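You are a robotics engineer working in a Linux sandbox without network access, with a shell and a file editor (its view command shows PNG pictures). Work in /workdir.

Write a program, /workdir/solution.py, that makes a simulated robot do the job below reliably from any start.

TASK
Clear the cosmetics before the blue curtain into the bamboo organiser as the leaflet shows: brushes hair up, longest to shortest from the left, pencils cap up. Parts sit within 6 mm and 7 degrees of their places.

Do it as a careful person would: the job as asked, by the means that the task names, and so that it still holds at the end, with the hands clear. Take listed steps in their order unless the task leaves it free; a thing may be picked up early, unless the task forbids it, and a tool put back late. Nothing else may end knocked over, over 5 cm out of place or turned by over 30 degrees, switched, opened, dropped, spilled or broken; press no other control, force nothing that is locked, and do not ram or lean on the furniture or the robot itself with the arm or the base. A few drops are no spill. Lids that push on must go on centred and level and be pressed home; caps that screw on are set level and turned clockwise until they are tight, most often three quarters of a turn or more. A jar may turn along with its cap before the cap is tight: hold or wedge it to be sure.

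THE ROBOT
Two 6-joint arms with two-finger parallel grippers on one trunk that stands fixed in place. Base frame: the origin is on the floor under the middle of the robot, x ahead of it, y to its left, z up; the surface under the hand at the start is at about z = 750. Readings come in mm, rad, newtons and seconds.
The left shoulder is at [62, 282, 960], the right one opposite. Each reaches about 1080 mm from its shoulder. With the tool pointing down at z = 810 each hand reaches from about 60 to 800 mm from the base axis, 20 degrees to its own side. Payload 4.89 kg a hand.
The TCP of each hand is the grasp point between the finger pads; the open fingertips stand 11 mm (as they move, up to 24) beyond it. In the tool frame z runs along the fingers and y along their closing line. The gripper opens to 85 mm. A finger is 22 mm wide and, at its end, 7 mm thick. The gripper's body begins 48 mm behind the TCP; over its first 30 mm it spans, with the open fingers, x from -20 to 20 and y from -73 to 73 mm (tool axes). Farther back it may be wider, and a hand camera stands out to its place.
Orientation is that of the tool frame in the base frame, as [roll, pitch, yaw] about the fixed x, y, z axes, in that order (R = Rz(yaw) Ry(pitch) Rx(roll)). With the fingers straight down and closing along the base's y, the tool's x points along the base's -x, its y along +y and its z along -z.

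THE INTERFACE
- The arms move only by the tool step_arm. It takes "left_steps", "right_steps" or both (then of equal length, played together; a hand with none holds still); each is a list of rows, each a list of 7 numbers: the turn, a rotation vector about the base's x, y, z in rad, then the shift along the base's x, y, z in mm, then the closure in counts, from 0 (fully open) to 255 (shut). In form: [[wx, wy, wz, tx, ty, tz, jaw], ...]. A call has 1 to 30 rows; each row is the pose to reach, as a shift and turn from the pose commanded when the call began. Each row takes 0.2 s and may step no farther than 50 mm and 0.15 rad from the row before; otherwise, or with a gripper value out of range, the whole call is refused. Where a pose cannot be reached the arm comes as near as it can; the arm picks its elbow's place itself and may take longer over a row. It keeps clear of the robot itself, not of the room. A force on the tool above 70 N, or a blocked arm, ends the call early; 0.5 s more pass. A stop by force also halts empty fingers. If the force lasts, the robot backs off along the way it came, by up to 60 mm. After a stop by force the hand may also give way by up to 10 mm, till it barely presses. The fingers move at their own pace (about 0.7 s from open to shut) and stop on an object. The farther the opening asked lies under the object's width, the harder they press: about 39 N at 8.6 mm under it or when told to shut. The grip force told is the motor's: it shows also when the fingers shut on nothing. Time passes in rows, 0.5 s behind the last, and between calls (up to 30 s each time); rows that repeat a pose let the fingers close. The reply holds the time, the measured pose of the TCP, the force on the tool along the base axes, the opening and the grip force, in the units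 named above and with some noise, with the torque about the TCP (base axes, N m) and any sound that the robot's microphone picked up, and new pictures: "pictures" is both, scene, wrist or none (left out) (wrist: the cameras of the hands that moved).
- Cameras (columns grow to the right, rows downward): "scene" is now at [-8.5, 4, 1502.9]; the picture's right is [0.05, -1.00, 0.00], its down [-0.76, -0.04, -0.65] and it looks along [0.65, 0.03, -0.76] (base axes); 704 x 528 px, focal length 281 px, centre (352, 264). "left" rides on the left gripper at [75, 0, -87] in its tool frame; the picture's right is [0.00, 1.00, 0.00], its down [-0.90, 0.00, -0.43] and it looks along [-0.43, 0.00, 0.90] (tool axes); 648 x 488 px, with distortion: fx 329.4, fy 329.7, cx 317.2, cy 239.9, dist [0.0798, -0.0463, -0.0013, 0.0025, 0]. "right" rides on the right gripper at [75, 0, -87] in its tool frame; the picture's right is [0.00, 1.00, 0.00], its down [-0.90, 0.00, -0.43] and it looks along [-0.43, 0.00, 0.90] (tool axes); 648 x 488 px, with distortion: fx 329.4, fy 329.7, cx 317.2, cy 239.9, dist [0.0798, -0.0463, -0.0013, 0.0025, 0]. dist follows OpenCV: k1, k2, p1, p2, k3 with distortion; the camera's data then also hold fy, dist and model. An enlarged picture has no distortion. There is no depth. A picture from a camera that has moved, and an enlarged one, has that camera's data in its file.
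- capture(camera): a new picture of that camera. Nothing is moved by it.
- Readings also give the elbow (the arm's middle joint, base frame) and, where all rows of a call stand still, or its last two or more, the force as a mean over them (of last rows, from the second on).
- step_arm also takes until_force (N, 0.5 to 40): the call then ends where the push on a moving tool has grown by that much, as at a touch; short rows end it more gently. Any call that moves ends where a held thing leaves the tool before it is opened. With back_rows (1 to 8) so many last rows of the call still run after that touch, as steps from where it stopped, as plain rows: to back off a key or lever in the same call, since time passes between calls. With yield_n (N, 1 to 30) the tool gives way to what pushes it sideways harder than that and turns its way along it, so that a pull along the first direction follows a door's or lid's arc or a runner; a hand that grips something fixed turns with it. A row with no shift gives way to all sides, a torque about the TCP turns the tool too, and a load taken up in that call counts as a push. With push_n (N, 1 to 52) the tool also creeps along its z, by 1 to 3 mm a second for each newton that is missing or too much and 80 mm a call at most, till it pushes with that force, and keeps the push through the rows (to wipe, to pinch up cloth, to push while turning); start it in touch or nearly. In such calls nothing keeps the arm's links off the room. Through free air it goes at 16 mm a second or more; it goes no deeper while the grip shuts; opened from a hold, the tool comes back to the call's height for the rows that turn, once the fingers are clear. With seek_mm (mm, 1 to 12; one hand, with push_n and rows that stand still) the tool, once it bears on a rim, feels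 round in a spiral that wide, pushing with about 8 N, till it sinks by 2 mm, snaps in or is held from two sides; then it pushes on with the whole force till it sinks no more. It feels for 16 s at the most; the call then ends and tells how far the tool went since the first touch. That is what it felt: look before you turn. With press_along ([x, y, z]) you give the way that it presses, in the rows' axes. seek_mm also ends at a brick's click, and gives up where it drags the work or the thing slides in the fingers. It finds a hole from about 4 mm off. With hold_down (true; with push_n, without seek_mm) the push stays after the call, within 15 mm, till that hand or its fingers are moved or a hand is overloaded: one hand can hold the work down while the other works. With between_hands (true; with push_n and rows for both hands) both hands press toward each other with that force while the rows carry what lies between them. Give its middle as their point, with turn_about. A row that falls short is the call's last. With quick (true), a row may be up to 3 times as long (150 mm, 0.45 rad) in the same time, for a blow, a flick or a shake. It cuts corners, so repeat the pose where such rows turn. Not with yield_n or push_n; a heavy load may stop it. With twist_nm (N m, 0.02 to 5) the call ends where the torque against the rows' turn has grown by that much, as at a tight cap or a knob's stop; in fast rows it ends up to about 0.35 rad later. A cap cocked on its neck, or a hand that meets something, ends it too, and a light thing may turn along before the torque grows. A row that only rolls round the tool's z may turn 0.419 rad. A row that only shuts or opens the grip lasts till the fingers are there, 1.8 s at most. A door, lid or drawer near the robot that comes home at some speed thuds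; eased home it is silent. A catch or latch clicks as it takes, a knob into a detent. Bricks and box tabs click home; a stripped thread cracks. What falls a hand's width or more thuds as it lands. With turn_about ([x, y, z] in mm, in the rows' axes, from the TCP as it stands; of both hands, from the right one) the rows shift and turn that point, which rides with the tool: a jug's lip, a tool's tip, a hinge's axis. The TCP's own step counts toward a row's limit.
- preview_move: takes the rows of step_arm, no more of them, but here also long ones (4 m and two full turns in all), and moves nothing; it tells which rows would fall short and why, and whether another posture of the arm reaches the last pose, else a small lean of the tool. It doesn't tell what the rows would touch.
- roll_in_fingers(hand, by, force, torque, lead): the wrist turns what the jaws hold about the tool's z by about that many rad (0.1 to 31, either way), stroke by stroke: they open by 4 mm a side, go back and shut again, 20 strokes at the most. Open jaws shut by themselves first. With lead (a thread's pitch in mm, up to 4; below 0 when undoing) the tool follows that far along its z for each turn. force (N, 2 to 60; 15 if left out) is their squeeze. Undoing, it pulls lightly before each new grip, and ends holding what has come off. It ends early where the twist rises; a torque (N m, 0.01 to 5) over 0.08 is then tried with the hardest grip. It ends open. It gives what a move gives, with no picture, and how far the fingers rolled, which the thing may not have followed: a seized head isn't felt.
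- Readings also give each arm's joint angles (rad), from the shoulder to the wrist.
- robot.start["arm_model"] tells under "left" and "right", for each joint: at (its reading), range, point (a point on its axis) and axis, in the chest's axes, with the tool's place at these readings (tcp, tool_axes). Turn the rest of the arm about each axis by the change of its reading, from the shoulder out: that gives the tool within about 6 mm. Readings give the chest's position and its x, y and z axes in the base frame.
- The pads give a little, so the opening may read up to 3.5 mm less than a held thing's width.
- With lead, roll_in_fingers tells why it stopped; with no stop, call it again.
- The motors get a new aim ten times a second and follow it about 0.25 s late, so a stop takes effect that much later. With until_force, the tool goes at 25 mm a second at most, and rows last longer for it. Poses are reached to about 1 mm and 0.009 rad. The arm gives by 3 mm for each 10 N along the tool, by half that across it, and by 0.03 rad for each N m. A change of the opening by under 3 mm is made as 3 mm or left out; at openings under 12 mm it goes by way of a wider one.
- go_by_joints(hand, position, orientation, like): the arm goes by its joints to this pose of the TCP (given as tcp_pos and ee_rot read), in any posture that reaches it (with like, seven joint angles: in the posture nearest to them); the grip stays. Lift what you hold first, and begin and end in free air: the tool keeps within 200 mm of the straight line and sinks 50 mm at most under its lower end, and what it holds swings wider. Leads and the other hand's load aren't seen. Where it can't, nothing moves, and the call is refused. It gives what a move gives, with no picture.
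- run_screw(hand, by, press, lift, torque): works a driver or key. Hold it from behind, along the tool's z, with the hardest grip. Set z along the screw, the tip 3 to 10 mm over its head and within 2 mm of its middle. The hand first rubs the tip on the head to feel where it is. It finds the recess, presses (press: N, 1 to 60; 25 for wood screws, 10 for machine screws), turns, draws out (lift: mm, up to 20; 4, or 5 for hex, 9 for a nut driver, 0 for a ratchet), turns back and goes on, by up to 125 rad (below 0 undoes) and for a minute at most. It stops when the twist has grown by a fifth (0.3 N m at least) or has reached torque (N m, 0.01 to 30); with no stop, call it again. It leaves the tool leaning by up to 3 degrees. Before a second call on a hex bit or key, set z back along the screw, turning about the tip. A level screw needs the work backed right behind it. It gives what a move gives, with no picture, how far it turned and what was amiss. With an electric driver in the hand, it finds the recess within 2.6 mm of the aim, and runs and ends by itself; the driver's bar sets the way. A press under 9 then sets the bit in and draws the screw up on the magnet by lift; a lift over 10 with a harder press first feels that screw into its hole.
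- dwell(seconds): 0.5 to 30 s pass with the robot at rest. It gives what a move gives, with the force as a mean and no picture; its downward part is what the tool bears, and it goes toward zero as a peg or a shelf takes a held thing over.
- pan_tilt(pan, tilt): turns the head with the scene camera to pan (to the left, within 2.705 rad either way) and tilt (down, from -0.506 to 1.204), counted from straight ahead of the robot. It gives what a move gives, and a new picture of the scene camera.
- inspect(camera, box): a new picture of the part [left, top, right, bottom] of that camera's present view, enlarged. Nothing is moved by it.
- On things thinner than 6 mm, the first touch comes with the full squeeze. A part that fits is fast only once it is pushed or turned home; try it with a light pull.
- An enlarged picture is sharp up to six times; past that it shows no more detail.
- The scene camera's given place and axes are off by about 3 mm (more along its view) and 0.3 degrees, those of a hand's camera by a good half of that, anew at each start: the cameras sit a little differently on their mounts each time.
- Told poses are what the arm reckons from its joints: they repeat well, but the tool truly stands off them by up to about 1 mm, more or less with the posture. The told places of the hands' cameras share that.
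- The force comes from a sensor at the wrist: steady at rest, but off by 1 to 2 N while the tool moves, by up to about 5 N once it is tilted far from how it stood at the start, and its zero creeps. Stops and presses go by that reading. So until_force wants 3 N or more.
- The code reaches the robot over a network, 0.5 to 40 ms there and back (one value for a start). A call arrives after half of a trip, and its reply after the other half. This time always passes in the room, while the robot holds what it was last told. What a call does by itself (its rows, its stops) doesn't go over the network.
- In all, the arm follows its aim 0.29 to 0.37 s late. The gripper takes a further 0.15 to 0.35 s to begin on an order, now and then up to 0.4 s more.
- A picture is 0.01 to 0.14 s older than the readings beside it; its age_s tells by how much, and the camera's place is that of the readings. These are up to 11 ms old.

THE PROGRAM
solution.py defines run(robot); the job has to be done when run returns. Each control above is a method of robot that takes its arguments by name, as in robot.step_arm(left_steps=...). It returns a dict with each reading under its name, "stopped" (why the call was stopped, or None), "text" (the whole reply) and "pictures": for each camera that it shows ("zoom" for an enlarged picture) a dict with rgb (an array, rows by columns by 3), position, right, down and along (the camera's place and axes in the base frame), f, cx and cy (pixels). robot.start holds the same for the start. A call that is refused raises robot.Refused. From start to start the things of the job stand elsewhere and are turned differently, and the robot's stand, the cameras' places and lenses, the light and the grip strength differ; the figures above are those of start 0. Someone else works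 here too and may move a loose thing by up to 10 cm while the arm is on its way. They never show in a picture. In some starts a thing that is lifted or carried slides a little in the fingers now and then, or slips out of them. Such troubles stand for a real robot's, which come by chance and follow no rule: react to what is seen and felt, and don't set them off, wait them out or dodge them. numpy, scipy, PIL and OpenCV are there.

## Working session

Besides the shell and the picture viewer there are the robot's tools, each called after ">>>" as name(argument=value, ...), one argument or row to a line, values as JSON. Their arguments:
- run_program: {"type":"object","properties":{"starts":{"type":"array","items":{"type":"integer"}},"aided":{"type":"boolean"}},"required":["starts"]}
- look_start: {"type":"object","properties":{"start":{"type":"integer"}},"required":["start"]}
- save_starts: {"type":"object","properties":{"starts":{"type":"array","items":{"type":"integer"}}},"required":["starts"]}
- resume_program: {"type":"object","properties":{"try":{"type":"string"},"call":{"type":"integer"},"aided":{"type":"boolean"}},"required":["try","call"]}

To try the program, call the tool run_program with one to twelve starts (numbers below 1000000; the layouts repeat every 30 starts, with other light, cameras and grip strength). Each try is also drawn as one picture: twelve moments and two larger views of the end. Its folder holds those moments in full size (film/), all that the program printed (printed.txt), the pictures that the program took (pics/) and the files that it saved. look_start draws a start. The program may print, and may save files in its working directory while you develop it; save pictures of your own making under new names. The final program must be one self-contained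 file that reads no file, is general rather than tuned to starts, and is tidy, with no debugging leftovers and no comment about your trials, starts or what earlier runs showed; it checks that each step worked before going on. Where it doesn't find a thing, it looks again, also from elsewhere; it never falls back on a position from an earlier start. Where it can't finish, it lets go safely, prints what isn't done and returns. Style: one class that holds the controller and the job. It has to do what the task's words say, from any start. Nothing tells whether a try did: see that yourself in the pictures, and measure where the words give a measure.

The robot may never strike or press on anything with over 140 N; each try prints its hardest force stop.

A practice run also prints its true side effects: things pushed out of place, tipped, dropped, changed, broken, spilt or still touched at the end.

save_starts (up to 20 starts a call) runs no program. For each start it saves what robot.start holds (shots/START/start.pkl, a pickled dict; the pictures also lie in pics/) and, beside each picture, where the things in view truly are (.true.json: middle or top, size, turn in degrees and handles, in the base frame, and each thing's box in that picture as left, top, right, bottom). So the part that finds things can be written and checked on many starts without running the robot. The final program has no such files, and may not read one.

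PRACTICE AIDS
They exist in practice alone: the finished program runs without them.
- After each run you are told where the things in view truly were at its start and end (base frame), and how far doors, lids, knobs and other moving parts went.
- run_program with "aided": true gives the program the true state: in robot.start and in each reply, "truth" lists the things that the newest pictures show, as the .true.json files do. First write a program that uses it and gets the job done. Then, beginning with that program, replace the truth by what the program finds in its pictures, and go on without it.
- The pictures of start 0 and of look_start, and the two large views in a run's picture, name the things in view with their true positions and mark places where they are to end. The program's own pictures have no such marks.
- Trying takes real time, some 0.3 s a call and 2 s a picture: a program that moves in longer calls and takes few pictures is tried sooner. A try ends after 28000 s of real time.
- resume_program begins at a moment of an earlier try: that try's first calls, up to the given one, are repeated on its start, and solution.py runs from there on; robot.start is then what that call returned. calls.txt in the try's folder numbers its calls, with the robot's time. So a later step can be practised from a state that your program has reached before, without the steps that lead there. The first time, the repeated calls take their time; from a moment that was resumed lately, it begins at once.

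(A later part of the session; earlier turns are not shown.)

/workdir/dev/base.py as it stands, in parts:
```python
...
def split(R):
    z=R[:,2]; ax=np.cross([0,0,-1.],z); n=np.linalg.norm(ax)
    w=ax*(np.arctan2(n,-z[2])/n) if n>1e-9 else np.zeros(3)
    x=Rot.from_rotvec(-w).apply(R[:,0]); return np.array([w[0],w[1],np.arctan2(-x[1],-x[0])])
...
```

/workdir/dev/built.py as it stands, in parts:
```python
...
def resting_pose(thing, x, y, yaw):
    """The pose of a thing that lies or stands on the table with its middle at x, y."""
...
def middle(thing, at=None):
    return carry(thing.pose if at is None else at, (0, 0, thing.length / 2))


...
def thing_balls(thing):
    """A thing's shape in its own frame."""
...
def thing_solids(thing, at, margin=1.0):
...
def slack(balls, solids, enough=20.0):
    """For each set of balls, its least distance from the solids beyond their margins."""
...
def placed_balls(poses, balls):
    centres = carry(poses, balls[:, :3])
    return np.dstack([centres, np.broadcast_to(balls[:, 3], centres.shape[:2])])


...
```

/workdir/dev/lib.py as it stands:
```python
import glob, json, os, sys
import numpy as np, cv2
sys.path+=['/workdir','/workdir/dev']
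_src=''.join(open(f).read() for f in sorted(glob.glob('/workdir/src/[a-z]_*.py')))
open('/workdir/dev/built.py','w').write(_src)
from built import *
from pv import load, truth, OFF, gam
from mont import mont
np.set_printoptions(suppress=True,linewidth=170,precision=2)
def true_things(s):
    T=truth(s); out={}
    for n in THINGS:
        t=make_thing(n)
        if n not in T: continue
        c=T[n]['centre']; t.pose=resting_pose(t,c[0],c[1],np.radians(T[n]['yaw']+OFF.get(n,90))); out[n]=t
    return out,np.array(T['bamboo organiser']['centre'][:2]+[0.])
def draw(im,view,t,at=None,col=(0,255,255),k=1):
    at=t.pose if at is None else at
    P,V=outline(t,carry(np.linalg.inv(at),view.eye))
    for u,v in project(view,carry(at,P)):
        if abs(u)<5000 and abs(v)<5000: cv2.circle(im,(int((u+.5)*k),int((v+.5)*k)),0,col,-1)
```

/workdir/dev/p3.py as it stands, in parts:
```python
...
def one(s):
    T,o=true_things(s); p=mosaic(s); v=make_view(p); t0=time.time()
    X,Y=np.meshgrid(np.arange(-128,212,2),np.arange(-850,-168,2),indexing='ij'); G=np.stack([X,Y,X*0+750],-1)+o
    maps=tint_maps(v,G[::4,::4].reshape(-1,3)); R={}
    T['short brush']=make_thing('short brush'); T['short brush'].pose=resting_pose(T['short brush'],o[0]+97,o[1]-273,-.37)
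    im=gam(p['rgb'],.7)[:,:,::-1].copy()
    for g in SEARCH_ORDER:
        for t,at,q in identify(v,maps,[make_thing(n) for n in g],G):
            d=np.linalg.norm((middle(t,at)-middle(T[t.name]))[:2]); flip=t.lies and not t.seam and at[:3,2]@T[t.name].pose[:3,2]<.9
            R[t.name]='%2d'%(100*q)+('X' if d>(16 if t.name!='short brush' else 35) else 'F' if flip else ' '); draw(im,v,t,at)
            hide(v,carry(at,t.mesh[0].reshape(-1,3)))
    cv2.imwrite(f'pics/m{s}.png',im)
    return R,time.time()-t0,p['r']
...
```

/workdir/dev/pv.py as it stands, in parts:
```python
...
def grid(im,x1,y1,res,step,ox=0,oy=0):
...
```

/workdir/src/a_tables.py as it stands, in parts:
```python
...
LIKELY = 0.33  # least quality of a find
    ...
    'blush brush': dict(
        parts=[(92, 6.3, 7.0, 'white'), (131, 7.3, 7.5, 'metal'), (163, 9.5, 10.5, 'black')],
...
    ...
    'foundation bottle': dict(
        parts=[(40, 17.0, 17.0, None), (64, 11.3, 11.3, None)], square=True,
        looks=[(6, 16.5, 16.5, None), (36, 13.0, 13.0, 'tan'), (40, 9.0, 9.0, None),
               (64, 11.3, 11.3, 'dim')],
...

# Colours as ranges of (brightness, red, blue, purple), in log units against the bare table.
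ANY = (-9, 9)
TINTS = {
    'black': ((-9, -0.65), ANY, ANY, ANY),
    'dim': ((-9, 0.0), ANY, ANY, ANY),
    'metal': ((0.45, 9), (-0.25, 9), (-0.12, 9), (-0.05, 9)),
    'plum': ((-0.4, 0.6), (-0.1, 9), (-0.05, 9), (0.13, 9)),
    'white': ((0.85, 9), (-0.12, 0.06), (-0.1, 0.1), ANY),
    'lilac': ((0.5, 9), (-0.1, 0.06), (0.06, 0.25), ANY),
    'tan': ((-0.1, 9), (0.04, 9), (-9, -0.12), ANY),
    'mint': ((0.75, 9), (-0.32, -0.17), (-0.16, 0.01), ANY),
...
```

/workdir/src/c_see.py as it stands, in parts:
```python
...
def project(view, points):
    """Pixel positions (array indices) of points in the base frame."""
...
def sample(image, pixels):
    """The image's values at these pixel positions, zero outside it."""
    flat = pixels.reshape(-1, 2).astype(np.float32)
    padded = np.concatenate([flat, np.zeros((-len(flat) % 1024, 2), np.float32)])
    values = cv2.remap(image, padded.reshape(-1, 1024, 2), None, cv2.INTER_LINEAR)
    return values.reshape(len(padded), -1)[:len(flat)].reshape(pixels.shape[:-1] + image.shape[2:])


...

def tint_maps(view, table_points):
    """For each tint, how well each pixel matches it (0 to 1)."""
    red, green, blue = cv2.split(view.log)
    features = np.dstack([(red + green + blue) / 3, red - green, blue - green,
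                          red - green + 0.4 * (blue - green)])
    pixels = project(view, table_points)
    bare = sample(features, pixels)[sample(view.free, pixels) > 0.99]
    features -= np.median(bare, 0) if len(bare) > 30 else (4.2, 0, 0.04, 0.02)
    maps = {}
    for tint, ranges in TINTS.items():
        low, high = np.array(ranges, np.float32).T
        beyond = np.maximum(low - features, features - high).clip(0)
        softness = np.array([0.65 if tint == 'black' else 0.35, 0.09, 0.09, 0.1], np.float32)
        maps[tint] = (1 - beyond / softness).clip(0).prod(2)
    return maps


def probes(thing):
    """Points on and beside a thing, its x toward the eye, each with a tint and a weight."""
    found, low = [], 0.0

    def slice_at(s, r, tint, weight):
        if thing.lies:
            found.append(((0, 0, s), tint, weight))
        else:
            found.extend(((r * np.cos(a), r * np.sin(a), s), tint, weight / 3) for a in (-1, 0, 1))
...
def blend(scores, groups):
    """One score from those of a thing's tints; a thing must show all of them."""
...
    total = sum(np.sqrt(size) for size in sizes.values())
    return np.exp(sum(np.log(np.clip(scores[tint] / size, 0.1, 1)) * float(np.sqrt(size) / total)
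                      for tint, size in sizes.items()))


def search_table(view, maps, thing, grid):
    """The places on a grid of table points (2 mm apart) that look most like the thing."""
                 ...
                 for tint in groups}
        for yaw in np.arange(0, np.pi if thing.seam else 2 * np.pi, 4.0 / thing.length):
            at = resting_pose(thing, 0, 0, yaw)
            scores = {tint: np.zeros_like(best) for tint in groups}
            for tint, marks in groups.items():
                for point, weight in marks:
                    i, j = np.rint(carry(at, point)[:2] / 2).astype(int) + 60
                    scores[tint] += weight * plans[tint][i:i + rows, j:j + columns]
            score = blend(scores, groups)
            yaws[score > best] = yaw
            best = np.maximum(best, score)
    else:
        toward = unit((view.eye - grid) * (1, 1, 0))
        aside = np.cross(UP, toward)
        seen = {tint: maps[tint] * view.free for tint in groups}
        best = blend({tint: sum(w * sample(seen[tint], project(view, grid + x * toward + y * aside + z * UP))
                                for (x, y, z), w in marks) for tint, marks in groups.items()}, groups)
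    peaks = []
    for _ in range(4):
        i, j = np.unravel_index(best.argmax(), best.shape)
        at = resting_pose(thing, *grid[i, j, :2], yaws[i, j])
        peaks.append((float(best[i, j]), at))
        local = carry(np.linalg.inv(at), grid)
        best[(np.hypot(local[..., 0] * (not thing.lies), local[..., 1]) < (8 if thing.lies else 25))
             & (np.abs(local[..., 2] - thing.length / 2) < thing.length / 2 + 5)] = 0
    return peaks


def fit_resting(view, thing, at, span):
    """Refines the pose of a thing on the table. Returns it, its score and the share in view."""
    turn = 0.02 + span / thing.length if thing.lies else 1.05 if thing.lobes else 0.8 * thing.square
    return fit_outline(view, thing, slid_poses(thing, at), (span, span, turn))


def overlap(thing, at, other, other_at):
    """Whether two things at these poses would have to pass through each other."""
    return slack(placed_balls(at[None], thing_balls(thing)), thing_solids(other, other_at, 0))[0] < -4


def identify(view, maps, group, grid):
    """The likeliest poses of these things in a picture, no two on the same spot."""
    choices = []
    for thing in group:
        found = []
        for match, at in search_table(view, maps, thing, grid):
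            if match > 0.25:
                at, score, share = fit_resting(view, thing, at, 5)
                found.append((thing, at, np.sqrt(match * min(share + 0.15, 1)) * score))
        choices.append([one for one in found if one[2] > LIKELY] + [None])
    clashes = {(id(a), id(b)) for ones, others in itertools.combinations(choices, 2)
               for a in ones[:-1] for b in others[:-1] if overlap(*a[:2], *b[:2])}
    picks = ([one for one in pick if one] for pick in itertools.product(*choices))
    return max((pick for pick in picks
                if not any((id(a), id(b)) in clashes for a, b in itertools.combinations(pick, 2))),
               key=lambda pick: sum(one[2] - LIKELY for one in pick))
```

View /workdir/pics/a.png

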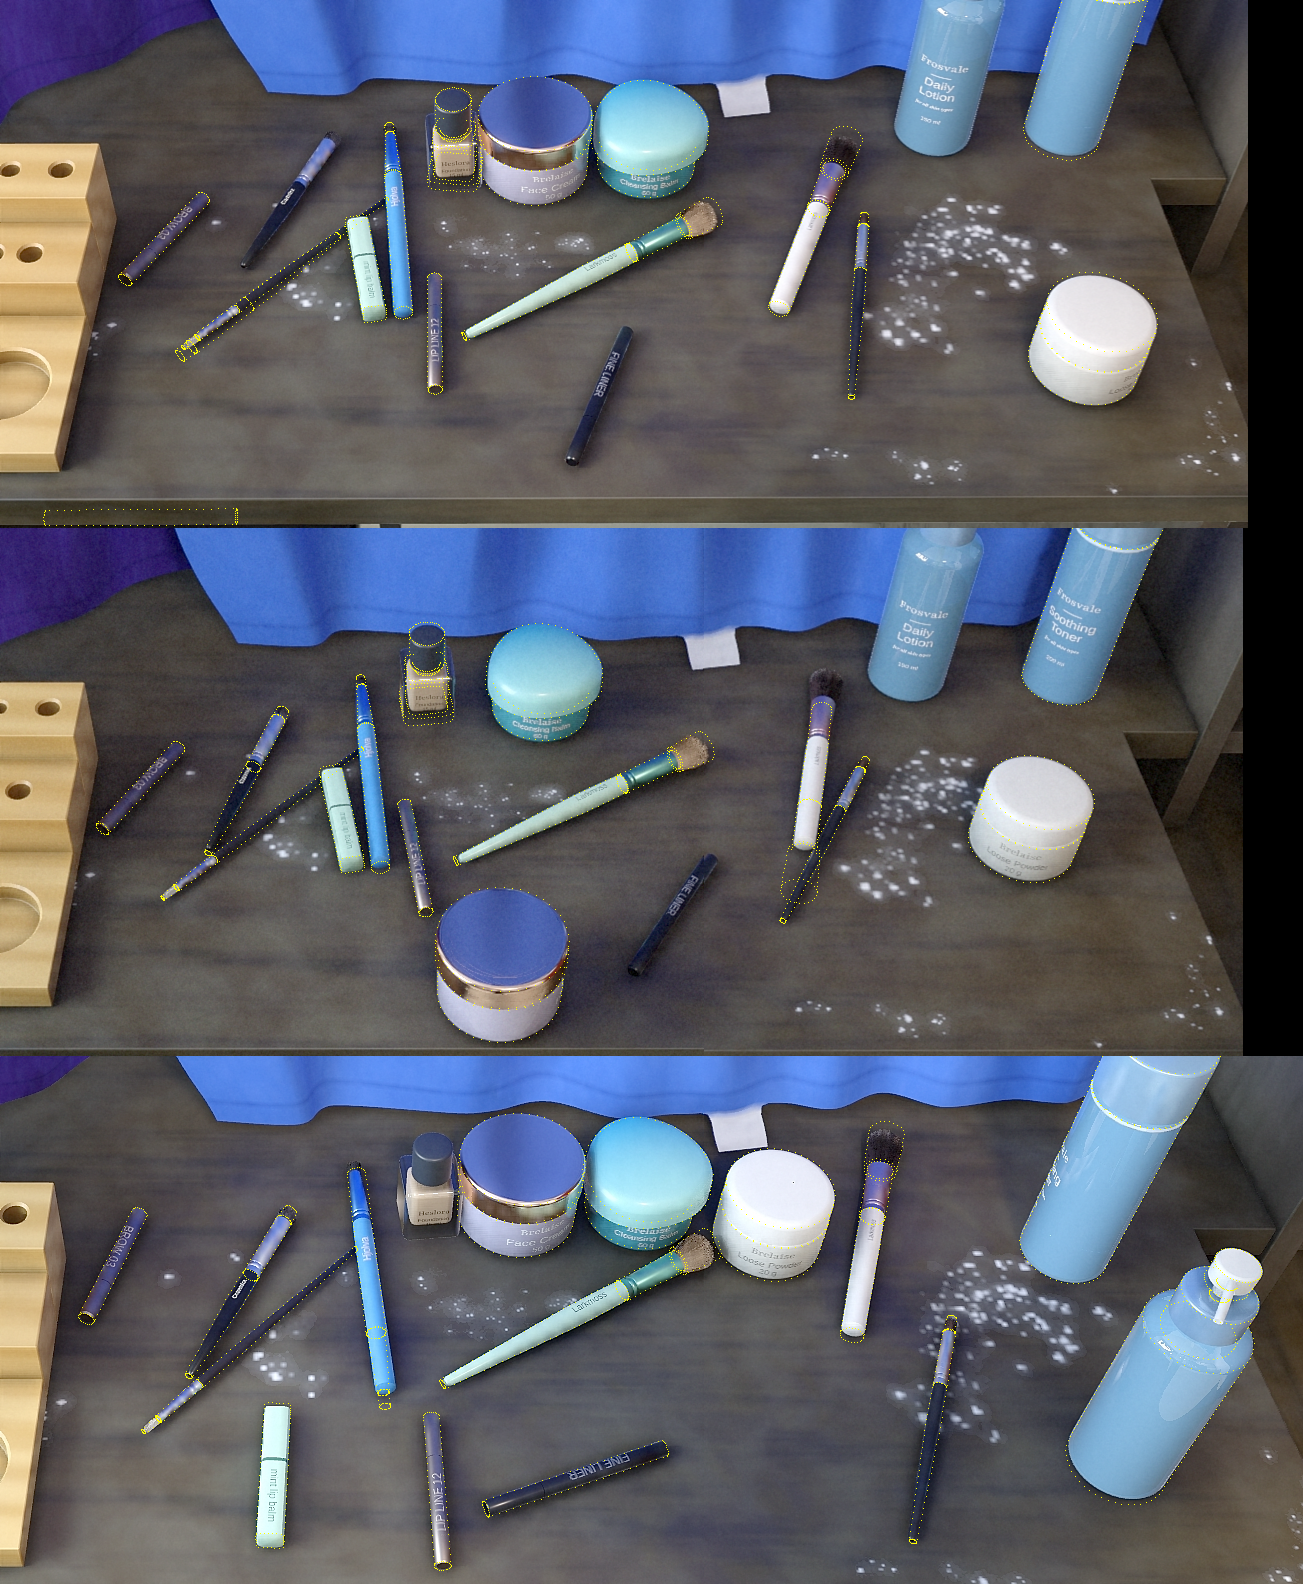

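```bash
cd /workdir; python3 - <<'E'
s=open('src/a_tables.py').read()
s=s.replace("""    'black': ((-9, -0.65), ANY, ANY, ANY),
    'dim': ((-9, 0.0), ANY, ANY, ANY),
""","")
s=s.replace("(64, 11.3, 11.3, 'dim')","(64, 11.3, 11.3, None)").replace("(131, 7.3, 7.5, 'metal')","(131, 7.3, 7.5, 'plum')")
s=s.replace("'plum': ((-0.4, 0.6)","'plum': ((-0.4, 0.85)").replace("'tan': ((-0.1, 9), (0.04, 9), (-9, -0.12), ANY)","'tan': ((0.0, 9), (0.02, 9), (-9, -0.11), ANY)")
s=s.replace("against the bare table.","against the bare table.\n# Black is told by its contrast with what lies around it.")
open('src/a_tables.py','w').write(s)
s=open('src/c_see.py').read()
a=s.index("def tint_maps"); b=s.index("def probes")
s=s[:a]+'''def tint_maps(view, grid):
    """For each tint, how well each pixel matches it (0 to 1); grid holds points of the table."""
    red, green, blue = cv2.split(view.log)
    features = np.dstack([(red + green + blue) / 3, red - green, blue - green,
                          red - green + 0.4 * (blue - green)])
    points = grid[::4, ::4].reshape(-1, 3)
    pixels = project(view, points)
    shown = sample(view.free, pixels) > 0.99
    if shown.sum() < 30:
        return None
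    features -= np.median(sample(features, pixels[shown]), 0)
    maps, softness = {}, np.array([0.35, 0.09, 0.09, 0.1], np.float32)
    for tint, ranges in TINTS.items():
        low, high = np.array(ranges, np.float32).T
        maps[tint] = (1 - np.maximum(low - features, features - high).clip(0) / softness).clip(0).prod(2)
    per_mm = view.fx / np.median(np.linalg.norm(points[shown] - view.eye, axis=1))
    width = 2 * int(per_mm) + 3
    light = cv2.morphologyEx(features[..., 0].copy(), cv2.MORPH_OPEN, np.ones((width, width)))
    around = cv2.medianBlur((128 + 80 * light.clip(-1.5, 0.3)).astype(np.uint8), 2 * int(16 * per_mm) + 1)
    maps['black'] = (((around.astype(np.float32) - 128) / 80 - light) / 0.55).clip(0, 1)
    return maps


'''+s[b:]
a=s.index("def overlap"); b=s.index("    clashes =")
s=s[:a]+'''def overlap(thing, at, other, other_at):
    """Whether two things at these poses would largely take up the same room."""
    shares = [np.mean(slack(placed_balls(a_at[None], thing_balls(a))[0][:, None],
                            thing_solids(b, b_at, 0)) < -1)
              for a, a_at, b, b_at in ((thing, at, other, other_at), (other, other_at, thing, at))]
    return max(shares) > 0.3


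def reversed_pose(thing, at):
    """A lying thing's pose, end for end."""
    return resting_pose(thing, *middle(thing, at)[:2], np.arctan2(-at[1, 2], -at[0, 2]))


def identify(view, maps, group, grid):
    """The likeliest poses of these things in a picture, no two on the same spot."""
    choices = []
    for thing in group:
        found = []
        for match, at in search_table(view, maps, thing, grid):
            fits = [fit_resting(view, thing, at, 5)]
            if thing.lies and not thing.seam and len(probes(thing)) == 1:
                fits.append(fit_resting(view, thing, reversed_pose(thing, at), 11))
            at, score, share = max(fits, key=lambda fit: fit[1])
            found.append((thing, at, np.sqrt(match * min(share + 0.15, 1)) * score))
        choices.append([one for one in found if one[2] > LIKELY] + [None])
'''+s[b:]
s=s.replace("""            score = blend(scores, groups)
""","""            score = blend(scores, groups)
            score[:int(abs(np.cos(yaw)) * thing.length / 6) + 2] = 0  # it would hang over the edge
""")
s=s.replace("""        peaks.append((float(best[i, j]), at))
""","""        if best[i, j] < 0.25:
            break
        peaks.append((float(best[i, j]), at))
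""")
open('src/c_see.py','w').write(s)
E
sed -i 's/tint_maps(v,G\[::4,::4\].reshape(-1,3))/tint_maps(v,G)/' dev/p3.py; export OMP_NUM_THREADS=1 OPENBLAS_NUM_THREADS=1; python3 dev/p3.py
```

```text
[6, 6, 6, 6, 6, 6, 6, 6, 6, 6, 6, 6] [0.98 1.   1.   1.   1.02 1.   1.02 1.   1.   1.   1.   0.99]
powder brush   68  70  70  69  68  67  66  74  71  68  66  66 
eyeliner brush 51  52   -  52  42  42  45  56  51  43  51  39X
eyebrow brush  76  77  78  76  77  76  76  76  75  75  76  76 
blush brush    52  54  55  54  54  56  57  54  54  49  43  52 
lip brush      48  56  58  51  58  48  49  48  51  47  52  39 
short brush    58  59  55  58  58  61  56  64  53  58  62  53 
lip balm       84  82  83  84  80  82  81  83  84  85  84  83 
eyeliner pen   56  57  57  53  33X 57  35X 58  59  58  51  36X
eyebrow pencil 76  67  69  70  68  71  68  68  66  64  77  66 
lip liner      73  72  66  70  68  74  70  73  77  74  75  67 
toner bottle   67   -  67  36  44  52  51  63   -  61  37  45 
lotion pump bo  -  45   -   -   -   -   -  49  48  52  50   - 
face cream jar 68  71  75  66  67  55  68  66  52  65  68  73 
cleansing balm 55  40  59  55  54  56  54  55  56  53  52  54 
face powder ja 56  54  57  46  56  53  58  56  56  55  48  50 
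foundation bot 50  50  44  40  39  52  48  49  45  50   -  43 
```

```bash
cd /workdir && ls . src dev runs && wc -l src/* && cat src/a_tables.py src/b_geom.py
```

```text
.:
__pycache__
dev
mont.py
pics
runs
shots
solution.py
src
start0
tab.py

dev:
base.py
build.sh
built.py
cal.pkl
k1.py
k2.py
k3.py
lab.pkl
lib.py
p1.py
p2.py
p3.py
pv.py
t1.py
t10.py
t11.py
t2.py
t3.py
t4.py
t5.py
t6.py
t7.py
t8.py
t9.py
x1.py

runs:
002_start1
004_start1
005_start1
006_start1
007_start1
008_start1
009_start0
009_start1
009_start10
009_start13
009_start18
009_start2
009_start22
009_start27
009_start28
009_start3
009_start5
009_start7
010_start1
011_start0
012_start0
013_start0

src:
a_tables.py
b_geom.py
c_see.py
d_body.py
e_plan.py
g_class.py
h_planner.py
i_move.py
  111 src/a_tables.py
   65 src/b_geom.py
  299 src/c_see.py
  182 src/d_body.py
   45 src/e_plan.py
   15 src/g_class.py
  142 src/h_planner.py
   58 src/i_move.py
  917 total
"""Sorts the cosmetics into the bamboo organiser.

The head camera finds the things, the hand cameras measure them before each grip. The left hand
sets everything into its hole; what it cannot take directly is first laid out in front of it.
Lengths are in mm, angles in rad. A pose is a 4 x 4 matrix; a thing's own z runs from its foot
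to its top (hair, cap or lid).
"""
import itertools
from types import SimpleNamespace

import cv2
import numpy as np
from scipy.optimize import least_squares
from scipy.spatial.transform import Rotation

TABLE = 750.0
FLOOR = 755.5  # bottom of the organiser's holes
UP = np.array([0.0, 0.0, 1.0])
SIDES = ('left', 'right')
PARKED = {'left': (400, 540, 1120), 'right': (400, -560, 1100)}
CRUISE = 1000.0  # an empty hand travels above everything that may stand on the table
LIKELY = 0.33  # least quality of a find
GOOD_GRIP = 2.5  # merit at which a search for something better ends

# The things in the leaflet's order. parts: (upper end, lower radius, upper radius, tint) from
# the foot up. hole: (x, y, rim height, radius) from the organiser's middle. rest: height of the
# axis at foot and top when lying. grip: the stretch that may be held. turns: how many equal
# turns about its axis fit the leaflet, where the leaflet shows one.
THINGS = {
    'powder brush': dict(
        parts=[(90, 2.8, 6.3, 'mint'), (121, 6.3, 6.1, 'mint'), (161, 6.4, 6.4, 'teal'),
               (184, 8.5, 10.0, 'tan')],
        hole=(77, 4, 816, 7.8), rest=(2.8, 11.4), grip=(90, 140)),
    'eyeliner brush': dict(
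        parts=[(90, 1.3, 2.9, 'black'), (130, 2.9, 2.8, 'black'), (161, 2.8, 2.4, 'metal'),
               (172, 2.0, 1.5, None)],
        hole=(77, -27, 816, 4.6), rest=(1.5, 3.8), grip=(78, 135)),
    'eyebrow brush': dict(
        parts=[(120, 5.6, 5.6, 'blue'), (160, 5.2, 3.2, 'blue'), (169, 3.0, 3.0, None)],
        hole=(77, -58, 816, 7.2), rest=(5.6, 5.6), grip=(78, 112)),
    'blush brush': dict(
        parts=[(92, 6.3, 7.0, 'white'), (131, 7.3, 7.5, 'plum'), (163, 9.5, 10.5, 'black')],
        hole=(77, -89, 816, 8.5), rest=(6.3, 7.7), grip=(78, 112)),
    'lip brush': dict(
        parts=[(72, 1.8, 3.7, 'black'), (101, 3.7, 3.5, 'black'), (140, 3.5, 3.5, 'metal'),
               (151, 3.0, 2.5, None)],
        hole=(77, -120, 816, 5.3), rest=(3.0, 3.8), grip=(76, 122)),
    'short brush': dict(
        parts=[(56, 2.2, 4.9, 'black'), (77, 4.9, 4.7, 'black'), (122, 4.8, 4.8, 'metal'),
               (131, 4.5, 4.0, None)],
        hole=(77, -151, 816, 6.5), rest=(4.8, 4.8), grip=(76, 104)),
    'lip balm': dict(
        parts=[(44.5, 7.0, 7.0, 'mint'), (78, 7.0, 7.0, 'mint')], square=True,
        hole=(26, -5, 796, 9.4), rest=(7.0, 7.0), grip=(56, 64), seam=44.5, turns=4),
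    'eyeliner pen': dict(
        parts=[(103, 4.2, 4.2, 'black')],
        hole=(26, -55, 796, 5.8), rest=(4.2, 4.2), grip=(56, 84), seam=74),
    'eyebrow pencil': dict(
        parts=[(82, 4.7, 4.7, 'plum')],
        hole=(26, -115, 796, 6.5), rest=(4.7, 4.7), grip=(56, 68), seam=57),
    'lip liner': dict(
        parts=[(88.5, 4.2, 4.2, 'metal')],
        hole=(26, -138, 796, 6.5), rest=(4.2, 4.2), grip=(56, 72), seam=62),
    'toner bottle': dict(
        parts=[(130, 24.5, 24.5, 'sky'), (170, 25.3, 25.3, 'sky')],
        hole=(52, 134, 790, 26.2), grip=(96, 116)),
    'lotion pump bottle': dict(
        parts=[(116, 25.0, 25.0, 'sky'), (143, 17.0, 17.0, 'sky'), (152, 4.5, 4.5, None),
               (165, 10.0, 10.0, 'white')],
        hole=(52, 64, 790, 26.6), grip=(88, 104), nozzle=(40, 158), turns=1),
    'face cream jar': dict(
        parts=[(31, 35.0, 35.0, 'lilac'), (48, 36.3, 36.3, None)],
        hole=(-50, 122, 767, 36.5), grip=(40, 44)),
    'cleansing balm jar': dict(
        parts=[(24, 32.0, 32.0, 'teal'), (35, 37.7, 37.4, 'aqua'), (43, 37.4, 33.0, 'aqua'),
               (49, 33.0, 16.0, 'aqua')], lobes=0.037,
        hole=(-50, 30, 767, 33.5), grip=(36, 40)),
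    'face powder jar': dict(
        parts=[(29.5, 31.0, 31.0, 'white'), (46.5, 30.5, 30.5, 'white')],
        hole=(-50, -56.5, 767, 32.5), grip=(37, 41)),
    'foundation bottle': dict(
        parts=[(40, 17.0, 17.0, None), (64, 11.3, 11.3, None)], square=True,
        looks=[(6, 16.5, 16.5, None), (36, 13.0, 13.0, 'tan'), (40, 9.0, 9.0, None),
               (64, 11.3, 11.3, None)],
        hole=(-50, -132.5, 767, 25.0), grip=(42, 46), turns=1),
}

# Colours as ranges of (brightness, red, blue, purple), in log units against the bare table.
# Black is told by its contrast with what lies around it.
ANY = (-9, 9)
TINTS = {
    'metal': ((0.45, 9), (-0.25, 9), (-0.12, 9), (-0.05, 9)),
    'plum': ((-0.4, 0.85), (-0.1, 9), (-0.05, 9), (0.13, 9)),
    'white': ((0.85, 9), (-0.12, 0.06), (-0.1, 0.1), ANY),
    'lilac': ((0.5, 9), (-0.1, 0.06), (0.06, 0.25), ANY),
    'tan': ((0.0, 9), (0.02, 9), (-9, -0.11), ANY),
    'mint': ((0.75, 9), (-0.32, -0.17), (-0.16, 0.01), ANY),
    'teal': ((0.0, 0.9), (-9, -0.38), (-0.2, 0.18), ANY),
    'aqua': ((0.65, 9), (-0.8, -0.36), (-0.1, 0.22), ANY),
    'sky': ((0.55, 9), (-0.52, -0.26), (0.12, 0.3), ANY),
    'blue': ((0.0, 9), (-9, -0.6), (0.28, 9), ANY),
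}

# The order of searching: plain things first, so that they can be masked; look-alikes together.
SEARCH_ORDER = (
    ('toner bottle', 'lotion pump bottle'),
    ('face cream jar', 'cleansing balm jar', 'face powder jar', 'foundation bottle'),
    ('powder brush', 'eyebrow brush', 'blush brush', 'lip balm'),
    ('eyeliner brush', 'lip brush', 'short brush', 'eyebrow pencil', 'lip liner'),
    ('eyeliner pen',),
)


# ---------------------------------------------------------------- geometry

def unit(v):
    return v / np.maximum(np.linalg.norm(v, axis=-1, keepdims=True), 1e-9)


def wrap(angle):
    return (angle + np.pi) % (2 * np.pi) - np.pi


def pose(place=(0, 0, 0), turn=(0, 0, 0)):
    """The pose with this origin, turned by this rotation vector."""
    matrix = np.eye(4)
    matrix[:3, :3] = cv2.Rodrigues(np.array(turn, float))[0]
    matrix[:3, 3] = place
    return matrix


def spin(angle):
    return pose(turn=(0, 0, angle))


def shifted(matrix, by):
    moved = matrix.copy()
    moved[..., :3, 3] += by
    return moved


def carry(matrix, points):
    """Points given in the frame of one or many poses, in the outer frame."""
    return np.asarray(points) @ np.swapaxes(matrix[..., :3, :3], -1, -2) + (
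        matrix[..., None, :3, 3] if np.ndim(points) > 1 else matrix[..., :3, 3])


def tool_pose(place, yaw, tilt=0.0):
    """Fingers down, then tilted toward the yaw's direction; the camera rides behind."""
    return pose(place, (0, 0, yaw)) @ pose(turn=(0, np.pi - tilt, 0))


def radius_at(thing, s):
    ends = [0] + [part[0] for part in thing.parts]
    knots = np.ravel([(low + 0.01, high) for low, high in zip(ends, ends[1:])])
    return np.interp(s, knots, np.ravel([part[1:3] for part in thing.parts]))


def resting_pose(thing, x, y, yaw):
    """The pose of a thing that lies or stands on the table with its middle at x, y."""
    if not thing.lies:
        return pose((x, y, TABLE), (0, 0, yaw))
    foot, top = thing.rest
    lean = np.pi / 2 - np.arcsin((top - foot) / thing.length)
    return (pose((x, y, TABLE + (foot + top) / 2), (0, 0, yaw)) @ pose(turn=(0, lean, 0))
            @ pose((0, 0, -thing.length / 2)))


def middle(thing, at=None):
    return carry(thing.pose if at is None else at, (0, 0, thing.length / 2))


def heading(thing):
    """The yaw of a resting thing."""
    way = thing.pose[:3, 2 if thing.lies else 0]
    return np.arctan2(way[1], way[0])
```

```bash
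cd /workdir && cat src/c_see.py
```

```text
# ---------------------------------------------------------------- pictures

def project(view, points):
    """Pixel positions (array indices) of points in the base frame."""
    local = (points - view.eye) @ view.axes
    depth = np.maximum(local[..., 2], 1.0)
    x, y = local[..., 0] / depth, local[..., 1] / depth
    k1, k2, p1, p2, k3 = view.dist
    r = np.minimum(x * x + y * y, 2.0)
    gain = 1 + r * (k1 + r * (k2 + r * k3))
    u = x * gain + 2 * p1 * x * y + p2 * (r + 2 * x * x)
    v = y * gain + 2 * p2 * x * y + p1 * (r + 2 * y * y)
    return np.stack([u * view.fx + view.cx - 0.5, v * view.fy + view.cy - 0.5], -1)


def sample(image, pixels):
    """The image's values at these pixel positions, zero outside it."""
    flat = pixels.reshape(-1, 2).astype(np.float32)
    padded = np.concatenate([flat, np.zeros((-len(flat) % 1024, 2), np.float32)])
    values = cv2.remap(image, padded.reshape(-1, 1024, 2), None, cv2.INTER_LINEAR)
    return values.reshape(len(padded), -1)[:len(flat)].reshape(pixels.shape[:-1] + image.shape[2:])


def make_view(picture, mount=np.zeros(6)):
    """A picture with its camera (corrected by a shift and turn in its own axes) and edges."""
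    axes = np.column_stack([picture['right'], picture['down'], picture['along']])
    rgb = picture['rgb'].astype(np.float32)
    log = np.log(cv2.GaussianBlur(rgb, (0, 0), 0.8) + 12)
    gx, gy = (cv2.Sobel(log, -1, *order) / 8 for order in ((1, 0), (0, 1)))
    return SimpleNamespace(
        eye=np.array(picture['position']) + axes @ mount[:3],
        axes=axes @ pose(turn=mount[3:])[:3, :3],
        fx=picture['f'], fy=picture.get('fy') or picture['f'], cx=picture['cx'], cy=picture['cy'],
        dist=np.zeros(5) if picture.get('dist') is None else picture['dist'],
        log=log, free=np.ones(rgb.shape[:2], np.float32),
        edges=np.dstack([(gx * gx).mean(2), (gx * gy).mean(2), (gy * gy).mean(2)]))


def hide(view, points):
    """Marks the part of the picture that something with these corners covers."""
    if ((points - view.eye) @ view.axes[:, 2] > 5).any():
        pixels = np.clip(project(view, points), -4000, 4000).astype(np.int32)
        hull = cv2.convexHull(pixels)
        cv2.fillConvexPoly(view.free, hull, 0)
        cv2.polylines(view.free, [hull], True, 0, 3)


def hide_hand(view, tool, gap):
    balls = placed_balls(tool[None], hand_balls(gap))[0]
    depths = (balls[:, :3] - view.eye) @ view.axes[:, 2]
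    for pixel, depth, radius in zip(project(view, balls[:, :3]), depths, balls[:, 3]):
        if depth > 45:
            cv2.circle(view.free, (int(pixel[0]), int(pixel[1])), int(view.fx * radius / depth) + 2, 0, -1)


def section(thing, radius):
    """The outline of a thing's cross-section where it has this radius."""
    angles = np.linspace(0, 2 * np.pi, 48, endpoint=False)
    ring = np.column_stack([np.cos(angles), np.sin(angles)])
    if thing.square and radius > 0.7 * thing.parts[0][1]:
        ring /= (ring ** 8).sum(1, keepdims=True) ** (1 / 8)
    if radius != thing.parts[0][1]:
        ring *= 1 + thing.lobes * np.cos(3 * angles)[:, None]
    return radius * ring


def mesh(thing):
    """A thing's visible surface as rings of points, and which of the rings show as lines."""
    knots, tints, low = [(0.0, 0.0)], [], 0.0
    for high, r_low, r_high, tint in thing.looks:
        for knot in (low, r_low), (high, r_high):
            if knot != knots[-1]:
                knots.append(knot)
                tints.append(tint)
        low = high
    knots.append((low, 0.0))
    tints.append(tints[-1])
    ways = unit(np.diff(knots, axis=0))
    lines = ((ways[1:] * ways[:-1]).sum(1) < 0.6) | (np.array(tints[1:]) != np.array(tints[:-1]))
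    return np.array([np.column_stack([section(thing, r), np.full(48, s)]) for s, r in knots]), lines


def outline(thing, eye):
    """The edges that a thing shows to an eye in its own frame: middles and vectors."""
    rings, lines = thing.mesh
    onward = np.roll(rings, -1, 1)
    normals = np.cross(onward[:-1] - rings[1:], onward[1:] - rings[:-1])
    faces = (normals * (eye - rings[1:])).sum(-1) > 0
    across = (faces[1:] != faces[:-1]) | (faces[1:] & lines[:, None])
    pieces = [np.stack([rings[1:-1], onward[1:-1]], 2)[across][::2 if thing.lies else 1]]
    for k, j in zip(*np.nonzero(faces != np.roll(faces, 1, 1))):
        count = int(np.linalg.norm(rings[k + 1, j] - rings[k, j]) / 4) + 2
        line = np.linspace(rings[k, j], rings[k + 1, j], count)
        pieces.append(np.stack([line[:-1], line[1:]], 1))
    pieces = np.concatenate(pieces)
    points = pieces.mean(1)
    seen = np.ones(len(points), bool)
    for ring in rings[1:-1]:
        share = (ring[0, 2] - points[:, 2]) / (eye[2] - points[:, 2] + 1e-6)
        crossing = points[:, :2] + share[:, None] * (eye[:2] - points[:, :2])
        inner = np.linalg.norm(ring[:, :2], axis=1).min()
        seen &= (share < 1e-3) | (share > 1) | (np.linalg.norm(crossing, axis=1) > inner - 0.3)
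    return points[seen], (pieces[:, 1] - pieces[:, 0])[seen]


def edge_scores(view, thing, poses):
    """For each pose, how well the thing's outline lies on edges (0 to 1); the share in view."""
    centre = poses[len(poses) // 2]
    points, vectors = outline(thing, carry(np.linalg.inv(centre), view.eye))
    along = project(view, carry(centre, points + vectors / 2)) - project(
        view, carry(centre, points - vectors / 2))
    weights = np.linalg.norm(along, axis=1)
    tx, ty = unit(along).T
    pixels = project(view, carry(poses, points))
    edges = sample(view.edges, pixels)
    across = (edges * np.column_stack([ty * ty, -2 * tx * ty, tx * tx])).sum(-1)
    strength = np.sqrt(np.maximum(2 * across - edges[..., 0] - edges[..., 2], 0))
    free = sample(view.free, pixels)
    seen = free[len(poses) // 2] @ weights
    return strength / (strength + 0.06) * free @ weights / max(seen, 1), seen / weights.sum()


def fit_outline(view, thing, pose_of, spans):
    """Searches the parameters of pose_of, each within its span, for the best outline."""
    best, spans = np.zeros(len(spans)), np.array(spans, float)
    for count in (13, 7, 7):
        axes = [np.linspace(-span, span, count if span else 1) for span in spans]
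        trials = best + np.array(list(itertools.product(*axes)))
        scores, share = edge_scores(view, thing, pose_of(trials))
        best, spans = trials[scores.argmax()], spans * 2.4 / (count - 1)
    return pose_of(best[None])[0], scores.max(), share


def slid_poses(thing, at):
    """Maps rows of (along, across, turn) to poses of a thing that slides on the table."""
    centre = middle(thing, at)
    way = at[:3, 2 if thing.lies else 0]
    way = unit(way * (1, 1, 0))

    def pose_of(rows):
        turns = np.tile(np.eye(4), (len(rows), 1, 1))
        turns[:, :3, :3] = Rotation.from_rotvec(rows[:, 2:] * UP).as_matrix()
        turns[:, :3, 3] = centre + rows[:, :1] * way + rows[:, 1:2] * np.cross(UP, way)
        return turns @ shifted(at, -centre)
    return pose_of


def make_thing(name):
    spec = dict(square=False, lobes=0.0, seam=None, turns=0, nozzle=None, rest=None,
                looks=THINGS[name]['parts']) | THINGS[name]
    thing = SimpleNamespace(name=name, length=spec['parts'][-1][0], lies=spec['rest'] is not None,
                            pose=None, held=None, stowed=False, **spec)
    thing.mesh = mesh(thing)
    return thing


def tint_maps(view, grid):
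    """For each tint, how well each pixel matches it (0 to 1); grid holds points of the table."""
    red, green, blue = cv2.split(view.log)
    features = np.dstack([(red + green + blue) / 3, red - green, blue - green,
                          red - green + 0.4 * (blue - green)])
    points = grid[::4, ::4].reshape(-1, 3)
    pixels = project(view, points)
    shown = sample(view.free, pixels) > 0.99
    if shown.sum() < 30:
        return None
    features -= np.median(sample(features, pixels[shown]), 0)
    maps, softness = {}, np.array([0.35, 0.09, 0.09, 0.1], np.float32)
    for tint, ranges in TINTS.items():
        low, high = np.array(ranges, np.float32).T
        maps[tint] = (1 - np.maximum(low - features, features - high).clip(0) / softness).clip(0).prod(2)
    per_mm = view.fx / np.median(np.linalg.norm(points[shown] - view.eye, axis=1))
    width = 2 * int(per_mm) + 3
    light = cv2.morphologyEx(features[..., 0].copy(), cv2.MORPH_OPEN, np.ones((width, width)))
    around = cv2.medianBlur((128 + 80 * light.clip(-1.5, 0.3)).astype(np.uint8), 2 * int(16 * per_mm) + 1)
    maps['black'] = (((around.astype(np.float32) - 128) / 80 - light) / 0.55).clip(0, 1)
    return maps


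def probes(thing):
    """Points on and beside a thing, its x toward the eye, each with a tint and a weight."""
    found, low = [], 0.0

    def slice_at(s, r, tint, weight):
        if thing.lies:
            found.append(((0, 0, s), tint, weight))
        else:
            found.extend(((r * np.cos(a), r * np.sin(a), s), tint, weight / 3) for a in (-1, 0, 1))
        beside = 1.3 * r + 3 if thing.lies else r + 5 + 4 * thing.square
        found.extend(((0, y, s), tint, -weight / (2 if thing.lies else 4)) for y in (beside, -beside))

    for high, r_low, r_high, tint in thing.looks:
        count = max(2, round((high - low) / 8))
        for share in (np.arange(count) + 0.5) / count if tint else ():
            slice_at(low + share * (high - low), r_low + share * (r_high - r_low), tint, 1.0)
        low = high
    first, last = thing.looks[0], thing.looks[-1]
    if thing.lies:
        for beyond in (5, 10):
            slice_at(-beyond, first[1], first[3], -1.0)
            slice_at(low + beyond, last[2], last[3], -1.0 if last[3] else 0)
    else:
        for a in (-0.7, 0, 0.7):
            way = np.array([np.cos(a), np.sin(a), 0])
            found += [(way * (first[1] + 6), first[3], -0.5), (low * UP - way * (last[2] + 7), last[3], -0.4),
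                      (low * UP - way * last[2] * 0.7, last[3], 0.7)]
    groups = {}
    for point, tint, weight in found:
        if tint:
            groups.setdefault(tint, []).append((np.array(point, float), weight))
    return groups


def blend(scores, groups):
    """One score from those of a thing's tints; a thing must show all of them."""
    sizes = {tint: sum(w for point, w in marks if w >= 0.6 or 0.3 < w < 0.4) for tint, marks in groups.items()}
    total = sum(np.sqrt(size) for size in sizes.values())
    return np.exp(sum(np.log(np.clip(scores[tint] / size, 0.1, 1)) * float(np.sqrt(size) / total)
                      for tint, size in sizes.items()))


def search_table(view, maps, thing, grid):
    """The places on a grid of table points (2 mm apart) that look most like the thing."""
    groups = probes(thing)
    rows, columns = grid.shape[:2]
    best, yaws = np.zeros((rows, columns), np.float32), np.zeros((rows, columns))
    if thing.lies:
        pixels = project(view, grid + UP * np.mean(thing.rest))
        plans = {tint: np.pad(sample(cv2.GaussianBlur(maps[tint] * view.free, (0, 0), 1), pixels), 60)
                 for tint in groups}
        for yaw in np.arange(0, np.pi if thing.seam else 2 * np.pi, 4.0 / thing.length):
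            at = resting_pose(thing, 0, 0, yaw)
            scores = {tint: np.zeros_like(best) for tint in groups}
            for tint, marks in groups.items():
                for point, weight in marks:
                    i, j = np.rint(carry(at, point)[:2] / 2).astype(int) + 60
                    scores[tint] += weight * plans[tint][i:i + rows, j:j + columns]
            score = blend(scores, groups)
            score[:int(abs(np.cos(yaw)) * thing.length / 6) + 2] = 0  # it would hang over the edge
            yaws[score > best] = yaw
            best = np.maximum(best, score)
    else:
        toward = unit((view.eye - grid) * (1, 1, 0))
        aside = np.cross(UP, toward)
        seen = {tint: maps[tint] * view.free for tint in groups}
        best = blend({tint: sum(w * sample(seen[tint], project(view, grid + x * toward + y * aside + z * UP))
                                for (x, y, z), w in marks) for tint, marks in groups.items()}, groups)
    peaks = []
    for _ in range(4):
        i, j = np.unravel_index(best.argmax(), best.shape)
        at = resting_pose(thing, *grid[i, j, :2], yaws[i, j])
        if best[i, j] < 0.25:
            break
        peaks.append((float(best[i, j]), at))
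        local = carry(np.linalg.inv(at), grid)
        best[(np.hypot(local[..., 0] * (not thing.lies), local[..., 1]) < (8 if thing.lies else 25))
             & (np.abs(local[..., 2] - thing.length / 2) < thing.length / 2 + 5)] = 0
    return peaks


def fit_resting(view, thing, at, span):
    """Refines the pose of a thing on the table. Returns it, its score and the share in view."""
    turn = 0.02 + span / thing.length if thing.lies else 1.05 if thing.lobes else 0.8 * thing.square
    return fit_outline(view, thing, slid_poses(thing, at), (span, span, turn))


def overlap(thing, at, other, other_at):
    """Whether two things at these poses would largely take up the same room."""
    shares = [np.mean(slack(placed_balls(a_at[None], thing_balls(a))[0][:, None],
                            thing_solids(b, b_at, 0)) < -1)
              for a, a_at, b, b_at in ((thing, at, other, other_at), (other, other_at, thing, at))]
    return max(shares) > 0.3


def reversed_pose(thing, at):
    """A lying thing's pose, end for end."""
    return resting_pose(thing, *middle(thing, at)[:2], np.arctan2(-at[1, 2], -at[0, 2]))


def identify(view, maps, group, grid):
    """The likeliest poses of these things in a picture, no two on the same spot."""
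    choices = []
    for thing in group:
        found = []
        for match, at in search_table(view, maps, thing, grid):
            fits = [fit_resting(view, thing, at, 5)]
            if thing.lies and not thing.seam and len(probes(thing)) == 1:
                fits.append(fit_resting(view, thing, reversed_pose(thing, at), 11))
            at, score, share = max(fits, key=lambda fit: fit[1])
            found.append((thing, at, np.sqrt(match * min(share + 0.15, 1)) * score))
        choices.append([one for one in found if one[2] > LIKELY] + [None])
    clashes = {(id(a), id(b)) for ones, others in itertools.combinations(choices, 2)
               for a in ones[:-1] for b in others[:-1] if overlap(*a[:2], *b[:2])}
    picks = ([one for one in pick if one] for pick in itertools.product(*choices))
    return max((pick for pick in picks
                if not any((id(a), id(b)) in clashes for a, b in itertools.combinations(pick, 2))),
               key=lambda pick: sum(one[2] - LIKELY for one in pick))
```

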